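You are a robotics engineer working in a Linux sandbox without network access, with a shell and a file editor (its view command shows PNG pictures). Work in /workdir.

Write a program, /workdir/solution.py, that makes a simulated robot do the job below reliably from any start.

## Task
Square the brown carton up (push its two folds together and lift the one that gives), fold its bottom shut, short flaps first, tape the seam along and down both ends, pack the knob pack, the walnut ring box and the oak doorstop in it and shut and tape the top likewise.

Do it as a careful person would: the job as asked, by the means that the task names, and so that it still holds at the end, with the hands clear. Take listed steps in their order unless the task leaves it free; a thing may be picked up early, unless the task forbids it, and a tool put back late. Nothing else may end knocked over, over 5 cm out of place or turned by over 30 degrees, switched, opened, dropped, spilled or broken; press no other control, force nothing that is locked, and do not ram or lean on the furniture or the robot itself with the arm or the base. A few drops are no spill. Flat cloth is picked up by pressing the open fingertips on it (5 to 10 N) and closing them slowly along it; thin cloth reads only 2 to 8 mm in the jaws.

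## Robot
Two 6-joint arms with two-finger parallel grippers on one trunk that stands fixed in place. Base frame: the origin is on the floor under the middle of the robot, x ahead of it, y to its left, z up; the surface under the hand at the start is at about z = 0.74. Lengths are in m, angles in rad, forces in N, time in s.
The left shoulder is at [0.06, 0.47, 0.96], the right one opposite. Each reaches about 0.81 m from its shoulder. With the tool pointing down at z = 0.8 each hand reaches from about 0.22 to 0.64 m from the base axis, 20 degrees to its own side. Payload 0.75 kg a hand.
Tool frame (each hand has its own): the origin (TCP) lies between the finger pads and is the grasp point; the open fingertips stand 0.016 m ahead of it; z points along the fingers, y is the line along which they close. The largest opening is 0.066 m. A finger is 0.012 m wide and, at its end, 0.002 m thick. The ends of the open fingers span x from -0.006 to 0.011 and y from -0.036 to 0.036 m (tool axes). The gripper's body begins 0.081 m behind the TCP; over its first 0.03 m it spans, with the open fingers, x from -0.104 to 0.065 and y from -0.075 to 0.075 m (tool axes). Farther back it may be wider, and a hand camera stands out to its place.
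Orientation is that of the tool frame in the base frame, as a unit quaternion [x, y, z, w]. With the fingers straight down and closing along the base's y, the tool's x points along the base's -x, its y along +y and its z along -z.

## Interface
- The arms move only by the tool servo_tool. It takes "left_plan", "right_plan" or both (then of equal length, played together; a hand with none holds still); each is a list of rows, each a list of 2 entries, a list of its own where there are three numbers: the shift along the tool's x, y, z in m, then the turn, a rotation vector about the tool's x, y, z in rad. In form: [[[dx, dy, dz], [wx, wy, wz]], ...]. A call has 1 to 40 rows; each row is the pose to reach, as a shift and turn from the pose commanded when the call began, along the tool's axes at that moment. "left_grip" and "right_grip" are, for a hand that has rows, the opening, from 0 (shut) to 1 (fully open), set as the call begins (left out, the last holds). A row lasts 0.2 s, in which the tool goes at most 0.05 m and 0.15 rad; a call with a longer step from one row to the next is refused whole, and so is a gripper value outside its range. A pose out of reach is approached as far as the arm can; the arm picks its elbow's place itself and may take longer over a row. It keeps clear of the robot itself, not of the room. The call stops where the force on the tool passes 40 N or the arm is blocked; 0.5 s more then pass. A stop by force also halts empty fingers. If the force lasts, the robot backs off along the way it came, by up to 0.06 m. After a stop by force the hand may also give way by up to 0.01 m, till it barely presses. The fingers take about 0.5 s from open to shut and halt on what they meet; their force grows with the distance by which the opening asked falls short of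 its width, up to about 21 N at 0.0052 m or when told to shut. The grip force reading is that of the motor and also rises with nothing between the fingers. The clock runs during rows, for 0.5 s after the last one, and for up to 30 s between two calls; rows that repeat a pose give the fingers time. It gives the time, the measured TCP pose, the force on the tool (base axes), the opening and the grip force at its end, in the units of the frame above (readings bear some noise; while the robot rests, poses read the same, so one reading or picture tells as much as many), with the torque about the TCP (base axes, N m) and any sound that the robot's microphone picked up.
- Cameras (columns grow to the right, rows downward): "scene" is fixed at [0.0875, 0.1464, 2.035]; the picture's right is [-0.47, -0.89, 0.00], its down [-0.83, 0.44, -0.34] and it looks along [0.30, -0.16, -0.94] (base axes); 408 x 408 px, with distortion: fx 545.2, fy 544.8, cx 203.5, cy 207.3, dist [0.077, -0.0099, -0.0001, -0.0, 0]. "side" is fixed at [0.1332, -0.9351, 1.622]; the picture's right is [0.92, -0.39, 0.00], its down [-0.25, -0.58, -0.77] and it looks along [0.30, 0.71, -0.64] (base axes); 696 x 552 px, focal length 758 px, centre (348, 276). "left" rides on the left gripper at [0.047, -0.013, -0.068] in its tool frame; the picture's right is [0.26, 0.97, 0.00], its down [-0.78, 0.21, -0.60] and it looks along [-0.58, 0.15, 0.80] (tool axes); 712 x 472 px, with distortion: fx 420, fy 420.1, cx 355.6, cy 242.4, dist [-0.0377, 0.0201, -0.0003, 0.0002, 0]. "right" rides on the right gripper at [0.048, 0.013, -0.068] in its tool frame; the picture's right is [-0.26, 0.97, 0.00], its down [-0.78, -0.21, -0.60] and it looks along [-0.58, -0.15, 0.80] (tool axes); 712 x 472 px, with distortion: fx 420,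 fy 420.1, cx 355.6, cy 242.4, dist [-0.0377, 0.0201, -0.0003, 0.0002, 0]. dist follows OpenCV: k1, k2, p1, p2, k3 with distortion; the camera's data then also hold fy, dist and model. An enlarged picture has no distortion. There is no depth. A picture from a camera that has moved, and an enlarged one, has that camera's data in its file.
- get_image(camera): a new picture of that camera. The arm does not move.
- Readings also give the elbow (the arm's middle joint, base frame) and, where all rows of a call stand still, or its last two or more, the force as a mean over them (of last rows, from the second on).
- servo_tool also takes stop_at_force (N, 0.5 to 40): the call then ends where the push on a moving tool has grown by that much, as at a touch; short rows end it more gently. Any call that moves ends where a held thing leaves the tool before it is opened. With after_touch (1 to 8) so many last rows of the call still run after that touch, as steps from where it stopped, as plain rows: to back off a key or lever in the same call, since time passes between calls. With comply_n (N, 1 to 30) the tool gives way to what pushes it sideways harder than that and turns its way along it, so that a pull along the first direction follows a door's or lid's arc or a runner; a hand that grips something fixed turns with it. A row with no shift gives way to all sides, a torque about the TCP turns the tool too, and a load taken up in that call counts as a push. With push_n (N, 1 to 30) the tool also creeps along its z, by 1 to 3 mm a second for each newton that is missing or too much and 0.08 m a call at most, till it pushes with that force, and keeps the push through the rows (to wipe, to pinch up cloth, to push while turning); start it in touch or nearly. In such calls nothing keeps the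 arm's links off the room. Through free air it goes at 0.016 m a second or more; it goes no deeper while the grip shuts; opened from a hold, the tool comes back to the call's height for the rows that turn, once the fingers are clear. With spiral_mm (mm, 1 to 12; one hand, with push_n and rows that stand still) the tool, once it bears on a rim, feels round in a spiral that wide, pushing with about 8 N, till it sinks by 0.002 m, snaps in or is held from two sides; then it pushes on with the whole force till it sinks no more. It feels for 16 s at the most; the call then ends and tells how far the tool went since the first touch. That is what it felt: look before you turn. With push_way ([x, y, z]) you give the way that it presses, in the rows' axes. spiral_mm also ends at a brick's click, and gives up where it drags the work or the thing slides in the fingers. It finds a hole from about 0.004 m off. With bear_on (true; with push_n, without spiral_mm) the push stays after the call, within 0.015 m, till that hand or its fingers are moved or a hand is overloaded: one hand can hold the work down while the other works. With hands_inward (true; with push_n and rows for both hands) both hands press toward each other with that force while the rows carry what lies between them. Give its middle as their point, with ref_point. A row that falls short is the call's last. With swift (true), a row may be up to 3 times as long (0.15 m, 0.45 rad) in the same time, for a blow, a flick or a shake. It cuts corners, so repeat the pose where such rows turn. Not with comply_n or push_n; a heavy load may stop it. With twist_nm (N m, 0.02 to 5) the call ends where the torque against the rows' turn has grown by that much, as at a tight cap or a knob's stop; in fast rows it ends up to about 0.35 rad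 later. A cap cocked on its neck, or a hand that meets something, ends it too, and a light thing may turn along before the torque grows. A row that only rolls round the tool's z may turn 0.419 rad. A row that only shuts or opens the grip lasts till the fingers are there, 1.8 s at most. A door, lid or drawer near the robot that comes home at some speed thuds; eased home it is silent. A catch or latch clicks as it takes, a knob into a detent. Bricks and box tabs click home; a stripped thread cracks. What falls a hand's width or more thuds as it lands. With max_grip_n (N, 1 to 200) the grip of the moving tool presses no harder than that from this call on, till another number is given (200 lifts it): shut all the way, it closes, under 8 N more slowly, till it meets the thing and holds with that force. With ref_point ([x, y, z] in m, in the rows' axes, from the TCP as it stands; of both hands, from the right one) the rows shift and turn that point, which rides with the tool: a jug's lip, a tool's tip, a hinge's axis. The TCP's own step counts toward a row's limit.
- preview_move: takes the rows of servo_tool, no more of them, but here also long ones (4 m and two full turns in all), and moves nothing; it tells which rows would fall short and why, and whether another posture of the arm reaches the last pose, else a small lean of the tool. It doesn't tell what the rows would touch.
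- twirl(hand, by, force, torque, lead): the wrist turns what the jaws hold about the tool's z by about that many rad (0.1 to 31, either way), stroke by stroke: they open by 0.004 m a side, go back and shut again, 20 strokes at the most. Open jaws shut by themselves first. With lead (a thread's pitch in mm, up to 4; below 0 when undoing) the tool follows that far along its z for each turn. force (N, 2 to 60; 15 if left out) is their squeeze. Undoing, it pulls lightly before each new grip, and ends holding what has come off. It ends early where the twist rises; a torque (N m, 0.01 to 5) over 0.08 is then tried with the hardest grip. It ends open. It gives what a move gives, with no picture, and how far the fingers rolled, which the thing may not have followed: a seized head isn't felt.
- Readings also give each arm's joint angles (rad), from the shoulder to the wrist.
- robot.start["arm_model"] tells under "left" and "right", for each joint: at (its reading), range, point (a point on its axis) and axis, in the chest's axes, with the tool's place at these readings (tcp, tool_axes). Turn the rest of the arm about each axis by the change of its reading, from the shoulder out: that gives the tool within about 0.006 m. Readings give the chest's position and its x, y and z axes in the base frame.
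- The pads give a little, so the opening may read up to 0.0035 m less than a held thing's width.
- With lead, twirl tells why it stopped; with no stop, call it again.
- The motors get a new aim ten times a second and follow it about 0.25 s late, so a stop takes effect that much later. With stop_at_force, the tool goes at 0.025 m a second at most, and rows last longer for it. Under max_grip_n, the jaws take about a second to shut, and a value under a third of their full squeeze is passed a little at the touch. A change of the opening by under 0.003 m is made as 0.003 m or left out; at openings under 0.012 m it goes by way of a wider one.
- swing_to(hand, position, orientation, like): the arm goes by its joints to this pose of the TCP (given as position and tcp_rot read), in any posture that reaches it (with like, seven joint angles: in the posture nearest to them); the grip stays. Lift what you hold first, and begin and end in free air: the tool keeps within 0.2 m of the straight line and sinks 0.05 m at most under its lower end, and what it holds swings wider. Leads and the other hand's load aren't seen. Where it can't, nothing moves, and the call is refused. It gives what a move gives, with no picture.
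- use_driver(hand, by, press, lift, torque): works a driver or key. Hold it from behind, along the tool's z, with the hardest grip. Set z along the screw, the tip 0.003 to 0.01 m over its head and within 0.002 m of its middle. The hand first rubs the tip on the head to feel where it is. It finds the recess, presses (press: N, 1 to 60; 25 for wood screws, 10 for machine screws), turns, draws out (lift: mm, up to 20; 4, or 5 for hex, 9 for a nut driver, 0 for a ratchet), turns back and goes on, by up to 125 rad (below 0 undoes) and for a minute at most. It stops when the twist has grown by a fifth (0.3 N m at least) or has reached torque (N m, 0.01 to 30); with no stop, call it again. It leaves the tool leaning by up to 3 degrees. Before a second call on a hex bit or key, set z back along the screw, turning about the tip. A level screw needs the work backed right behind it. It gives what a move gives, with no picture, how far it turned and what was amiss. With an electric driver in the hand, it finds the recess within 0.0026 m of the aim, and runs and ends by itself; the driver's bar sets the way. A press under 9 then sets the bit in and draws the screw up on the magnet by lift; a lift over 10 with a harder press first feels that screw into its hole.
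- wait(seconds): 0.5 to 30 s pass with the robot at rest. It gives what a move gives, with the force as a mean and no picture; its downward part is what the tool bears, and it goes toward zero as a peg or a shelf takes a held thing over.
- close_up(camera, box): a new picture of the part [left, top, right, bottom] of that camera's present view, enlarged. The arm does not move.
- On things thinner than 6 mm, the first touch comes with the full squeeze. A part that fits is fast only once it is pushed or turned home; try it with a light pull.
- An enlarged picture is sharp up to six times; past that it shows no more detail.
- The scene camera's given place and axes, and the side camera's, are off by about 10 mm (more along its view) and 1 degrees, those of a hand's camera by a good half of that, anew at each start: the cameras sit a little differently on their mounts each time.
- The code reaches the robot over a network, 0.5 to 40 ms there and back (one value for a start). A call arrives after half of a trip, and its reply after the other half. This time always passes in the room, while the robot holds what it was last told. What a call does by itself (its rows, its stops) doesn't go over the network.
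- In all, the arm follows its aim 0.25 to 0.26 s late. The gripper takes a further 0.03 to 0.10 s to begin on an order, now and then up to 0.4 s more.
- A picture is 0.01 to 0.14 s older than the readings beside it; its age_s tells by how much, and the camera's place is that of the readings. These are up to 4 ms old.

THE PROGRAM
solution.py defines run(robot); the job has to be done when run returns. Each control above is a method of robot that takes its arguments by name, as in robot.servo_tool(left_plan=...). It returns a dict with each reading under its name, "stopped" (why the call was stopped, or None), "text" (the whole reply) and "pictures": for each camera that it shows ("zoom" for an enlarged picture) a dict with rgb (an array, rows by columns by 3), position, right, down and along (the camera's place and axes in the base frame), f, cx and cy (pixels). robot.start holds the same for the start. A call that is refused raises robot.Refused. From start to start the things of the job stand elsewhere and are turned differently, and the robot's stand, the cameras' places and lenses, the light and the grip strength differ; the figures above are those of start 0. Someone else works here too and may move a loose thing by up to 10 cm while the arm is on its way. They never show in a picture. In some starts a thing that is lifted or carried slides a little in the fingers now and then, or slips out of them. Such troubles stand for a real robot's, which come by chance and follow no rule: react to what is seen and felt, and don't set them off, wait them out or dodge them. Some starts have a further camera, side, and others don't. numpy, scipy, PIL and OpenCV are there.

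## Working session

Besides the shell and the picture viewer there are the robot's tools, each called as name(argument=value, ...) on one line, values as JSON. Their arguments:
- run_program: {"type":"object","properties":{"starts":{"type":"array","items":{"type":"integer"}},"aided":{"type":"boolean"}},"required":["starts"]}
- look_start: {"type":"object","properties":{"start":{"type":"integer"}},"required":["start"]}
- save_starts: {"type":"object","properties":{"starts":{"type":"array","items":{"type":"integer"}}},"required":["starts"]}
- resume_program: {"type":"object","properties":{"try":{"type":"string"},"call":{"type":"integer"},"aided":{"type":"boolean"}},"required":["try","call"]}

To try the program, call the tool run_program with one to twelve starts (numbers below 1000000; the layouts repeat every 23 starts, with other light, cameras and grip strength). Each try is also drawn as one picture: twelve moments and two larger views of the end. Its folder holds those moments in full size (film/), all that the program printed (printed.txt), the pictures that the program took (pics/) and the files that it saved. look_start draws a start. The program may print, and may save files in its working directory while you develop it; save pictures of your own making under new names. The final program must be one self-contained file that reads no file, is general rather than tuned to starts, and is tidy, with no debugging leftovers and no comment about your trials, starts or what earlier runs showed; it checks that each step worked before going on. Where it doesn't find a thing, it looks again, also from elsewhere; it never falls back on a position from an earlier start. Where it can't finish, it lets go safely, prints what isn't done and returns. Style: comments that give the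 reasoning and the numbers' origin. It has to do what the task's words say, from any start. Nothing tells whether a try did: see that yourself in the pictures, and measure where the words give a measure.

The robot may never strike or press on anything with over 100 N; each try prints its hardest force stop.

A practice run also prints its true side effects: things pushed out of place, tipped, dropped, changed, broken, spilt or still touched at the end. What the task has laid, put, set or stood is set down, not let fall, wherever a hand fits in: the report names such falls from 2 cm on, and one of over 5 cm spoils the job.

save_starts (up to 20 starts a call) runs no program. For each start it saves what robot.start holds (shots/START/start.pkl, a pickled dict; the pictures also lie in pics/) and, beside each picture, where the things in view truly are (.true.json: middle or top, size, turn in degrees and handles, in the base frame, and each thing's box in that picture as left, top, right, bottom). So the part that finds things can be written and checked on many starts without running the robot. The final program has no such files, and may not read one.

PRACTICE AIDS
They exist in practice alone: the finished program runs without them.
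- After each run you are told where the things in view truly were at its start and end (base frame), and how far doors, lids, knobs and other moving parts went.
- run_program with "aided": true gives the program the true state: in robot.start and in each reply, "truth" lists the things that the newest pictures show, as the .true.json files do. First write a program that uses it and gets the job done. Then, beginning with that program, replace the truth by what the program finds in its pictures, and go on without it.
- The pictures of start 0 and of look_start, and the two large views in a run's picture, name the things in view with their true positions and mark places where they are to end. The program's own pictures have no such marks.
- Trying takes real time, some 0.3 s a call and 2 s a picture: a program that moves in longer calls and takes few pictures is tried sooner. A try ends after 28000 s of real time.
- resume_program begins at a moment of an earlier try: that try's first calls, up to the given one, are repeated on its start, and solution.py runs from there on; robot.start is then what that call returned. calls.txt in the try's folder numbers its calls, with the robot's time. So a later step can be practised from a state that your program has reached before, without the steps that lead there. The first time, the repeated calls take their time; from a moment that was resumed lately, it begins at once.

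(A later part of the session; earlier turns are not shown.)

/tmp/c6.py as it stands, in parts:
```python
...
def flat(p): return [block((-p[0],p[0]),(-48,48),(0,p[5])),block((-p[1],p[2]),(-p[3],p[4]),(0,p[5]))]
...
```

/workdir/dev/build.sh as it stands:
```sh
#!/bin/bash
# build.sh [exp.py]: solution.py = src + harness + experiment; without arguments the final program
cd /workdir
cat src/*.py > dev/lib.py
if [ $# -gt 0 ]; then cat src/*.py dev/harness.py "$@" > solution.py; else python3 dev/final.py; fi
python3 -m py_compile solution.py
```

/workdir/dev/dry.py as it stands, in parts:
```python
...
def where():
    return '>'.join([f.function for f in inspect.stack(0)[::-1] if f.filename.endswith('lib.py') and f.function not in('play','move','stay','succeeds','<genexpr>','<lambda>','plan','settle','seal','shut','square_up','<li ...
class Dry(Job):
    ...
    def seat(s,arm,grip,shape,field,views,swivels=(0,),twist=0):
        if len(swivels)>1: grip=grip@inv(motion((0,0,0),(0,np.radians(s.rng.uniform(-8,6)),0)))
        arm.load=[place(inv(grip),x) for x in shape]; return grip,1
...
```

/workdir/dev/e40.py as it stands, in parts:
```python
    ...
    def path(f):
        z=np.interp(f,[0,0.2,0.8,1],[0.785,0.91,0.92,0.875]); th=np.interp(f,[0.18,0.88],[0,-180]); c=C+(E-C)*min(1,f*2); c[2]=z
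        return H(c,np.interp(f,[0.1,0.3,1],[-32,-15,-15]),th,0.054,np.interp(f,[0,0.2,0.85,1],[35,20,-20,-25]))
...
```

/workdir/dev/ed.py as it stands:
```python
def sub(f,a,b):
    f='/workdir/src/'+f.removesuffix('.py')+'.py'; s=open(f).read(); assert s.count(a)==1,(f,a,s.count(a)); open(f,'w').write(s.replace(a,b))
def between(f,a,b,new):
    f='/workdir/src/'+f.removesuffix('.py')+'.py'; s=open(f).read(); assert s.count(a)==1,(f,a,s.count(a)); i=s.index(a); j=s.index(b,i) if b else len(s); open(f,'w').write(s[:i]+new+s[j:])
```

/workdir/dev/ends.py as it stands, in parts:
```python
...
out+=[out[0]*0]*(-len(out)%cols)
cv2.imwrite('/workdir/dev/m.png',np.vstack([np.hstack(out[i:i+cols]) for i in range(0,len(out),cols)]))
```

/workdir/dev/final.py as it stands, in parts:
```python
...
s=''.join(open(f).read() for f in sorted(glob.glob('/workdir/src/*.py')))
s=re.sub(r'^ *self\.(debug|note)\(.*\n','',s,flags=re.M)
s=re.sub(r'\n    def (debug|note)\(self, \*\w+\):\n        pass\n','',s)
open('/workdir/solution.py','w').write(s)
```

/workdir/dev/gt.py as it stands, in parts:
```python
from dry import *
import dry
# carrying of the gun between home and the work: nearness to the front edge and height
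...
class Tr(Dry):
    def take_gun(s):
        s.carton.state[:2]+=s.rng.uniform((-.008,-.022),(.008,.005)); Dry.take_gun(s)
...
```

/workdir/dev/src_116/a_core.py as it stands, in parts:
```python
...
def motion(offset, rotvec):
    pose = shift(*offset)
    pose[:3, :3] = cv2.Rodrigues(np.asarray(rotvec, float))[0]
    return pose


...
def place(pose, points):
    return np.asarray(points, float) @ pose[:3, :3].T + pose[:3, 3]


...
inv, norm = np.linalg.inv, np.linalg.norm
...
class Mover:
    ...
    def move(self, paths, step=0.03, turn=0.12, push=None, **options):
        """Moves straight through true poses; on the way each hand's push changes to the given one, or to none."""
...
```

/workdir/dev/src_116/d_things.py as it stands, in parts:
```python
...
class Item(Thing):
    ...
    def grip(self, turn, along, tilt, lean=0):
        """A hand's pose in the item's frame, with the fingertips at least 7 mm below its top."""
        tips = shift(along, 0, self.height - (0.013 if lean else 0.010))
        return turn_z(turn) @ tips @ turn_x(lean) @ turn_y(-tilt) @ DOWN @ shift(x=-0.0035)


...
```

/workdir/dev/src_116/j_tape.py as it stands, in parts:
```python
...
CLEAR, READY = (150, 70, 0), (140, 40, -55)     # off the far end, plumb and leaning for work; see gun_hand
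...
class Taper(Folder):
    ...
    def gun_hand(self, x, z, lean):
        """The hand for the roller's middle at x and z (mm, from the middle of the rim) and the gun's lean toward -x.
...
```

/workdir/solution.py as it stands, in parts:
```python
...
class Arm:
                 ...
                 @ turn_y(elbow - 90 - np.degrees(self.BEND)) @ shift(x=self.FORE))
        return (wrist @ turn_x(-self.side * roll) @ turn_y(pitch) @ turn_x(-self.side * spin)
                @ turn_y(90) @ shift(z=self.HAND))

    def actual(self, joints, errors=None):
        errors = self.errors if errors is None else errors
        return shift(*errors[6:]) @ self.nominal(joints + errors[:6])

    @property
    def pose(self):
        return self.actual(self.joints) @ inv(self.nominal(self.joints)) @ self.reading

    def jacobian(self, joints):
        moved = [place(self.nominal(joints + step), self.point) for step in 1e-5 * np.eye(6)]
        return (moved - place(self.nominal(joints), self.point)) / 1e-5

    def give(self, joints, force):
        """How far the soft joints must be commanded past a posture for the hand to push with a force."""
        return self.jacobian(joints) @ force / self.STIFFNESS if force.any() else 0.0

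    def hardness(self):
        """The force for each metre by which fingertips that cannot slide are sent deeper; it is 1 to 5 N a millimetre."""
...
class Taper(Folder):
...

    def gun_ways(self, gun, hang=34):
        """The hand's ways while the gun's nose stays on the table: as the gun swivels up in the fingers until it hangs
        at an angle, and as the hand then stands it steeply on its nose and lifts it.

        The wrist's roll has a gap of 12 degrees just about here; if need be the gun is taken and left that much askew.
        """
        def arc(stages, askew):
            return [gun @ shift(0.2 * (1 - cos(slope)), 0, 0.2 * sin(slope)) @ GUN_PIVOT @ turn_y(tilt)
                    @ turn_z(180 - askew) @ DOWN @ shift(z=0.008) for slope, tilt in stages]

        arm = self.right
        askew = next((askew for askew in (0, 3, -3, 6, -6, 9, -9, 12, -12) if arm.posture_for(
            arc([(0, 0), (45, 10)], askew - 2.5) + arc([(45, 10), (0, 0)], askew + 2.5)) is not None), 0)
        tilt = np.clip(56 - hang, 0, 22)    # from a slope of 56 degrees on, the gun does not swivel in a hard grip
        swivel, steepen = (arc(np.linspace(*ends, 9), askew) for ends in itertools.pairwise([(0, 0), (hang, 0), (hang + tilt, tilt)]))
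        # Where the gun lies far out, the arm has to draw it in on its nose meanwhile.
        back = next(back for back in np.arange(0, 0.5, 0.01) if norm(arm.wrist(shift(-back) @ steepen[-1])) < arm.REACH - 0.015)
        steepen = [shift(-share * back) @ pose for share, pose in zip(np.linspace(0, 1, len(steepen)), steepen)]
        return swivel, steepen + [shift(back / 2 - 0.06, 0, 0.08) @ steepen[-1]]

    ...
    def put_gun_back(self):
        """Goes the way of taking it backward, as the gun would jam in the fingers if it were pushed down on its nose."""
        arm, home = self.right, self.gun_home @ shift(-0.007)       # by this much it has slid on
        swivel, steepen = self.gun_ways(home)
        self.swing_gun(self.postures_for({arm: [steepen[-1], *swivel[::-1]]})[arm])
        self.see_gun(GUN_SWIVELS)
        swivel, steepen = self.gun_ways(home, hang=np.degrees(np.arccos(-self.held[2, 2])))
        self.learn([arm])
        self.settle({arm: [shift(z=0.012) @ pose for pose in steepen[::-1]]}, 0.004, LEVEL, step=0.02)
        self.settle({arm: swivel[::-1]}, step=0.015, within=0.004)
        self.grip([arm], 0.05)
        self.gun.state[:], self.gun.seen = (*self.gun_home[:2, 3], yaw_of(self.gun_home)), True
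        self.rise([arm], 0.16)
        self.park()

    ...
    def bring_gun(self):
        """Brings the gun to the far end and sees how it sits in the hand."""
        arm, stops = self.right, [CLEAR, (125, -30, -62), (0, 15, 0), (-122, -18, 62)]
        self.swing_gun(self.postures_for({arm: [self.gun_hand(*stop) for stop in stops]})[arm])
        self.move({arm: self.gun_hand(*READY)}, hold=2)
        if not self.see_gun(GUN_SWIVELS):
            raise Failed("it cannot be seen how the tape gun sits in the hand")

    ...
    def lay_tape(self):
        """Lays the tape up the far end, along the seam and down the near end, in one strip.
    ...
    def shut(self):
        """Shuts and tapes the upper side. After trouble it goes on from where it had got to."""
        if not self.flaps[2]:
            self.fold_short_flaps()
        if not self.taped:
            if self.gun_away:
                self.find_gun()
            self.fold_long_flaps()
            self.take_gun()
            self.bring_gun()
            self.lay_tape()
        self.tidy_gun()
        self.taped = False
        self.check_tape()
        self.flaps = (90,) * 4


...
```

```bash
cd /workdir/dev; python3 - <<'E'
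import sys; sys.path.insert(0,'/workdir/dev')
from ed import *
f='j_tape'
sub(f,'''    def gun_ways(self, gun, hang=34):''','''    @property
    def hang(self):
        """How far the gun has swivelled down in the fingers since it lay flat."""
        return np.degrees(np.arccos(-self.held[2, 2]))

    def gun_ways(self, gun, hang=34):''')
sub(f,'self.gun_ways(home, hang=np.degrees(np.arccos(-self.held[2, 2])))','self.gun_ways(home, self.hang)')
sub(f,'''            self.bring_gun()
            self.lay_tape()''','''            self.bring_gun()
            if self.hang > 45:      # at the far end the wrist would stand out over the leaflets' foot by more than 45 mm
                self.put_gun_back()
                self.take_gun()
                self.bring_gun()
            self.lay_tape()''')
sub(f,"# at the far end the wrist would stand out over the leaflets' foot by more than 45 mm","# held like this, it would bring the wrist down on the leaflets beyond the far end")
E
./build.sh; sed -e 's/s.rng.uniform(-8,6)/s.rng.choice([-13,13,0])/' dry.py > dry2.py; sed -e 's/from dry import/from dry2 import/; s/^import dry/import dry2 as dry/' gt.py > gt2.py; OMP_NUM_THREADS=1 python3 gt2.py [0] 99 18 14 12 3 16 10; grep -n "def seat" -A32 ../src/*.py | cut -d- -f3- | head -50; diff ../solution.py solution_116.py
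```

```text
18 0 wko||||o|k|w|
    !shut>lay_tape>roll: the right arm does not reach [ 0.385 -0.04   1.042] 
    !shut>lay_tape>roll: the right arm does not reach [ 0.382 -0.043  1.042] NOT DONE shutting and taping the top 
   briB way 1.03 minx 0.45 low 0.22 reach 0.513 rows 115 [floor0] [floor1] [floor0] [floor1] 
   putB way 1.36 minx 0.43 low 0.26 reach 0.506 rows 129 [leaf28 carton28] [floor24] [floor1] [floor3] [floor0] [floor1] [floor0] 
   briT way 1.51 minx 0.45 low 0.16 reach 0.479 rows 171 [floor0] [floor1] [floor0] [floor1] [floor0] [floor1] 
   putT way 2.60 minx 0.28 low 0.31 reach 0.491 rows 196 [leaf23 carton24] [floor17] [floor1] [floor3] [floor0] [floor1] [floor1]
14 0 wo||||o|kk|w|
    !shut>lay_tape>roll: the right arm does not reach [ 0.363 -0.048  1.043] | 
   briB way 0.55 minx 0.39 low 0.22 reach 0.579 rows 55 
   putB way 0.55 minx 0.39 low 0.22 reach 0.579 rows 55 
   briT way 1.06 minx 0.39 low 0.16 reach 0.579 rows 112 
   putT way 1.09 minx 0.39 low 0.18 reach 0.587 rows 114
3 0 kow||||k|o|w|
    !shut>lay_tape>roll: the right arm does not reach [ 0.368 -0.042  1.043] | 
   briB way 0.51 minx 0.45 low 0.22 reach 0.510 rows 57 [floor0] [floor0] 
   putB way 0.49 minx 0.45 low 0.22 reach 0.527 rows 55 [floor1] 
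   briT way 0.95 minx 0.45 low 0.16 reach 0.495 rows 116 [floor0] [floor0] [floor0] [floor0] 
   putT way 0.97 minx 0.44 low 0.18 reach 0.527 rows 112 [floor1] [floor0] [floor0]
12 0 ok||||o|kk|w|| 
   briB way 0.61 minx 0.39 low 0.22 reach 0.568 rows 55 
   putB way 0.61 minx 0.39 low 0.22 reach 0.568 rows 55 
   briT way 0.60 minx 0.39 low 0.16 reach 0.568 rows 55 
   putT way 0.60 minx 0.39 low 0.16 reach 0.568 rows 55
16 0 kwo||||k|o|w|| 
   briB way 0.67 minx 0.39 low 0.22 reach 0.576 rows 53 
   putB way 0.69 minx 0.39 low 0.22 reach 0.585 rows 58 
   briT way 0.64 minx 0.39 low 0.16 reach 0.576 rows 55 
   putT way 0.65 minx 0.39 low 0.16 reach 0.576 rows 55
10 0 wook||||k|o|w|| 
   briB way 1.24 minx 0.39 low 0.22 reach 0.585 rows 106 
   putB way 1.62 minx 0.39 low 0.26 reach 0.595 rows 123 [carton29] [floor6] [floor0] 
   briT way 0.60 minx 0.39 low 0.16 reach 0.585 rows 54 
   putT way 0.60 minx 0.39 low 0.16 reach 0.585 rows 54
../src/f_items.py:143:    def seat(self, arm, grip, shape, field, views, swivels=(0,), twist=0.02):
        """Sees how a thing sits in the fingers, where it may slide and swivel. Returns that grip and how well it fits."""
        def solids(x):
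            return [place(arm.pose @ motion(x[:3], x[3:]) @ inv(grip), solid) for solid in shape]

        spread = np.array([0.005, 0.001, 0.005, twist, 0.07, twist])
        found, support, _ = max((fit(views, field, solids, np.radians([0, 0, 0, 0, swivel, 0]), spread)
                                 for swivel in swivels), key=lambda result: result[1])
        self.debug("seat", found, support, (views, solids(found), arm.pose))
        grip = grip @ inv(motion(found[:3], found[3:])) if support > 0.55 else grip
        arm.load = [place(inv(grip), solid) for solid in shape]
        return grip, support

    def check_hold(self, arm, item, grip):
        if arm.width < 0.012:
            raise Failed(f"the {item.name} is not in the hand")
        return self.seat(arm, grip, item.shape(), item.field, [self.hand_view(arm)])[0]

    def pick(self, item, choose):
        """Takes the item up as choose() has it, which returns a way and a place; returns arm, grip and that place."""
        def plan():
            chosen[:] = way, _ = choose()
            hand = item.pose @ way.grip
            return {way.arm: [self.over(hand), hand]}

        def nearer():
            arm, grip = chosen[0]
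            self.settle({arm: shift(z=0.028) @ item.pose @ grip}, step=0.015)

        chosen = []
        self.close_in(item, plan, by_hand=True, nearer=nearer, grip=item.opening / FULL_OPEN)
        (arm, grip), target = chosen
        hand = item.pose @ grip
1820,1824d1819
<     @property
<     def hang(self):
<         """How far the gun has swivelled down in the fingers since it lay flat."""
<         return np.degrees(np.arccos(-self.held[2, 2]))
< 
1889c1884
<         swivel, steepen = self.gun_ways(home, self.hang)
---
>         swivel, steepen = self.gun_ways(home, hang=np.degrees(np.arccos(-self.held[2, 2])))
2153,2156d2147
<             if self.hang > 45:      # held like this, it would bring the wrist down on the leaflets beyond the far end
<                 self.put_gun_back()
<                 self.take_gun()
<                 self.bring_gun()
```

```bash
cd /workdir/dev; python3 - <<'E'
import sys; sys.path.insert(0,'/workdir/dev')
from ed import *
f='j_tape'
between(f,'            if self.hang > 45:','                self.put_gun_back()','''            # Held steeper, it brings the wrist down on the leaflets; held flatter, it does not get round the near end.
            if not 27 < self.hang < 45:
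                self.move({self.right: self.gun_hand(*CLEAR)})
''')
E
./build.sh; cat > gt3.py <<'E'
from gt import *
import gt
def seat(s,arm,grip,shape,field,views,swivels=(0,),twist=0):
    if len(swivels)>1 and 'bring' in where():
        s.k=getattr(s,'k',0)+1
        if s.k%2: grip=grip@inv(motion((0,0,0),(0,np.radians(SW),0))); s.log.append('(%.0f)'%np.degrees(np.arccos(-grip[2,2])))
    arm.load=[place(inv(grip),x) for x in shape]; return grip,1
Tr.seat=seat; SW=float(sys.argv[1])
from multiprocessing import Pool
Pool(2).map(sim,[(n,0,99) for n in map(int,sys.argv[2:])],1)
E
export OMP_NUM_THREADS=1; python3 gt3.py 13 18 14; python3 gt3.py -13 18 14;  python3 gt3.py 24 3 10; python3 gt3.py -24 3 10; python3 gt3.py -8 12 5; python3 gt3.py 8 12 5
```

```text
18 0 wko||(23)||o|k|w|(23)| 
   briB way 1.04 minx 0.45 low 0.22 reach 0.512 rows 114 [floor0] [floor1] [floor0] [floor1] 
   putB way 1.02 minx 0.44 low 0.22 reach 0.491 rows 112 [floor1] [floor1] [floor0] 
   briT way 0.98 minx 0.45 low 0.16 reach 0.473 rows 116 [floor0] [floor1] [floor0] [floor1] 
   putT way 0.96 minx 0.44 low 0.16 reach 0.491 rows 114 [floor1] [floor1] [floor0]
14 0 wo||(23)||o|kk|w|(23)| 
   briB way 1.09 minx 0.39 low 0.22 reach 0.579 rows 111 
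   putB way 1.11 minx 0.39 low 0.22 reach 0.587 rows 115 
   briT way 1.05 minx 0.39 low 0.16 reach 0.579 rows 112 
   putT way 1.07 minx 0.39 low 0.16 reach 0.587 rows 118
18 0 wko||(49)||o|k|w|(49)| 
   briB way 1.04 minx 0.45 low 0.22 reach 0.512 rows 114 [floor0] [floor1] [floor0] [floor1] 
   putB way 1.07 minx 0.43 low 0.22 reach 0.492 rows 117 [floor1] [floor1] [floor1] [floor0] 
   briT way 0.98 minx 0.45 low 0.16 reach 0.473 rows 116 [floor0] [floor1] [floor0] [floor1] 
   putT way 1.01 minx 0.43 low 0.16 reach 0.491 rows 117 [floor1] [floor1] [floor1] [floor0]
14 0 wo||(49)||o|kk|w|(49)| 
   briB way 1.09 minx 0.39 low 0.22 reach 0.579 rows 111 
   putB way 1.15 minx 0.39 low 0.22 reach 0.579 rows 110 [floor2] 
   briT way 1.05 minx 0.39 low 0.16 reach 0.579 rows 112 
   putT way 1.11 minx 0.39 low 0.16 reach 0.579 rows 109 [floor2]
3 0 kow||(12)||k|o|w|(12)| 
   briB way 1.00 minx 0.45 low 0.22 reach 0.510 rows 115 [floor0] [floor0] [floor0] [floor0] 
   putB way 0.95 minx 0.45 low 0.22 reach 0.527 rows 111 [floor0] [floor0] 
   briT way 0.98 minx 0.45 low 0.16 reach 0.495 rows 114 [floor0] [floor0] [floor0] [floor0] 
   putT way 0.93 minx 0.45 low 0.16 reach 0.527 rows 109 [floor0] [floor0]
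10 0 wook||(12)||k|o|w|(12)| 
   briB way 1.23 minx 0.39 low 0.22 reach 0.585 rows 106 
   putB way 1.36 minx 0.39 low 0.22 reach 0.600 rows 119 
   briT way 1.21 minx 0.39 low 0.16 reach 0.585 rows 108 
   putT way 1.51 minx 0.39 low 0.17 reach 0.600 rows 124 [carton1] [floor4]
3 0 kow||(60)||k|o|w|(60)| 
   briB way 1.00 minx 0.45 low 0.22 reach 0.510 rows 115 [floor0] [floor0] [floor0] [floor0] 
   putB way 1.03 minx 0.45 low 0.22 reach 0.529 rows 121 [floor3] [floor3] [floor0] [floor0] 
   briT way 0.98 minx 0.45 low 0.16 reach 0.495 rows 114 [floor0] [floor0] [floor0] [floor0] 
   putT way 1.00 minx 0.45 low 0.16 reach 0.527 rows 118 [floor3] [floor3] [floor0] [floor0]
10 0 wook||(60)||k|o|w|(60)| 
   briB way 1.23 minx 0.39 low 0.22 reach 0.585 rows 106 
   putB way 1.23 minx 0.39 low 0.22 reach 0.587 rows 107 
   briT way 1.21 minx 0.39 low 0.16 reach 0.585 rows 108 
   putT way 1.21 minx 0.39 low 0.16 reach 0.587 rows 106
12 0 ok||(44)||o|kk|w|| 
   briB way 0.61 minx 0.39 low 0.22 reach 0.568 rows 55 
   putB way 0.61 minx 0.39 low 0.22 reach 0.568 rows 52 
   briT way 0.59 minx 0.39 low 0.16 reach 0.568 rows 55 
   putT way 0.59 minx 0.39 low 0.16 reach 0.568 rows 55
5 0 oww||(44)||o|kk|w|| 
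   briB way 0.53 minx 0.39 low 0.22 reach 0.589 rows 56 
   putB way 0.53 minx 0.39 low 0.22 reach 0.588 rows 54 
   briT way 0.52 minx 0.39 low 0.16 reach 0.589 rows 56 
   putT way 0.52 minx 0.39 low 0.16 reach 0.589 rows 56
12 0 ok||(28)||o|kk|w|| 
   briB way 0.61 minx 0.39 low 0.22 reach 0.568 rows 55 
   putB way 0.61 minx 0.39 low 0.22 reach 0.575 rows 56 
   briT way 0.59 minx 0.39 low 0.16 reach 0.568 rows 55 
   putT way 0.59 minx 0.39 low 0.16 reach 0.568 rows 55
5 0 oww||(28)||o|kk|w|| 
   briB way 0.53 minx 0.39 low 0.22 reach 0.589 rows 56 
   putB way 0.55 minx 0.39 low 0.22 reach 0.594 rows 57 
   briT way 0.52 minx 0.39 low 0.16 reach 0.589 rows 56 
   putT way 0.52 minx 0.39 low 0.16 reach 0.589 rows 56
```

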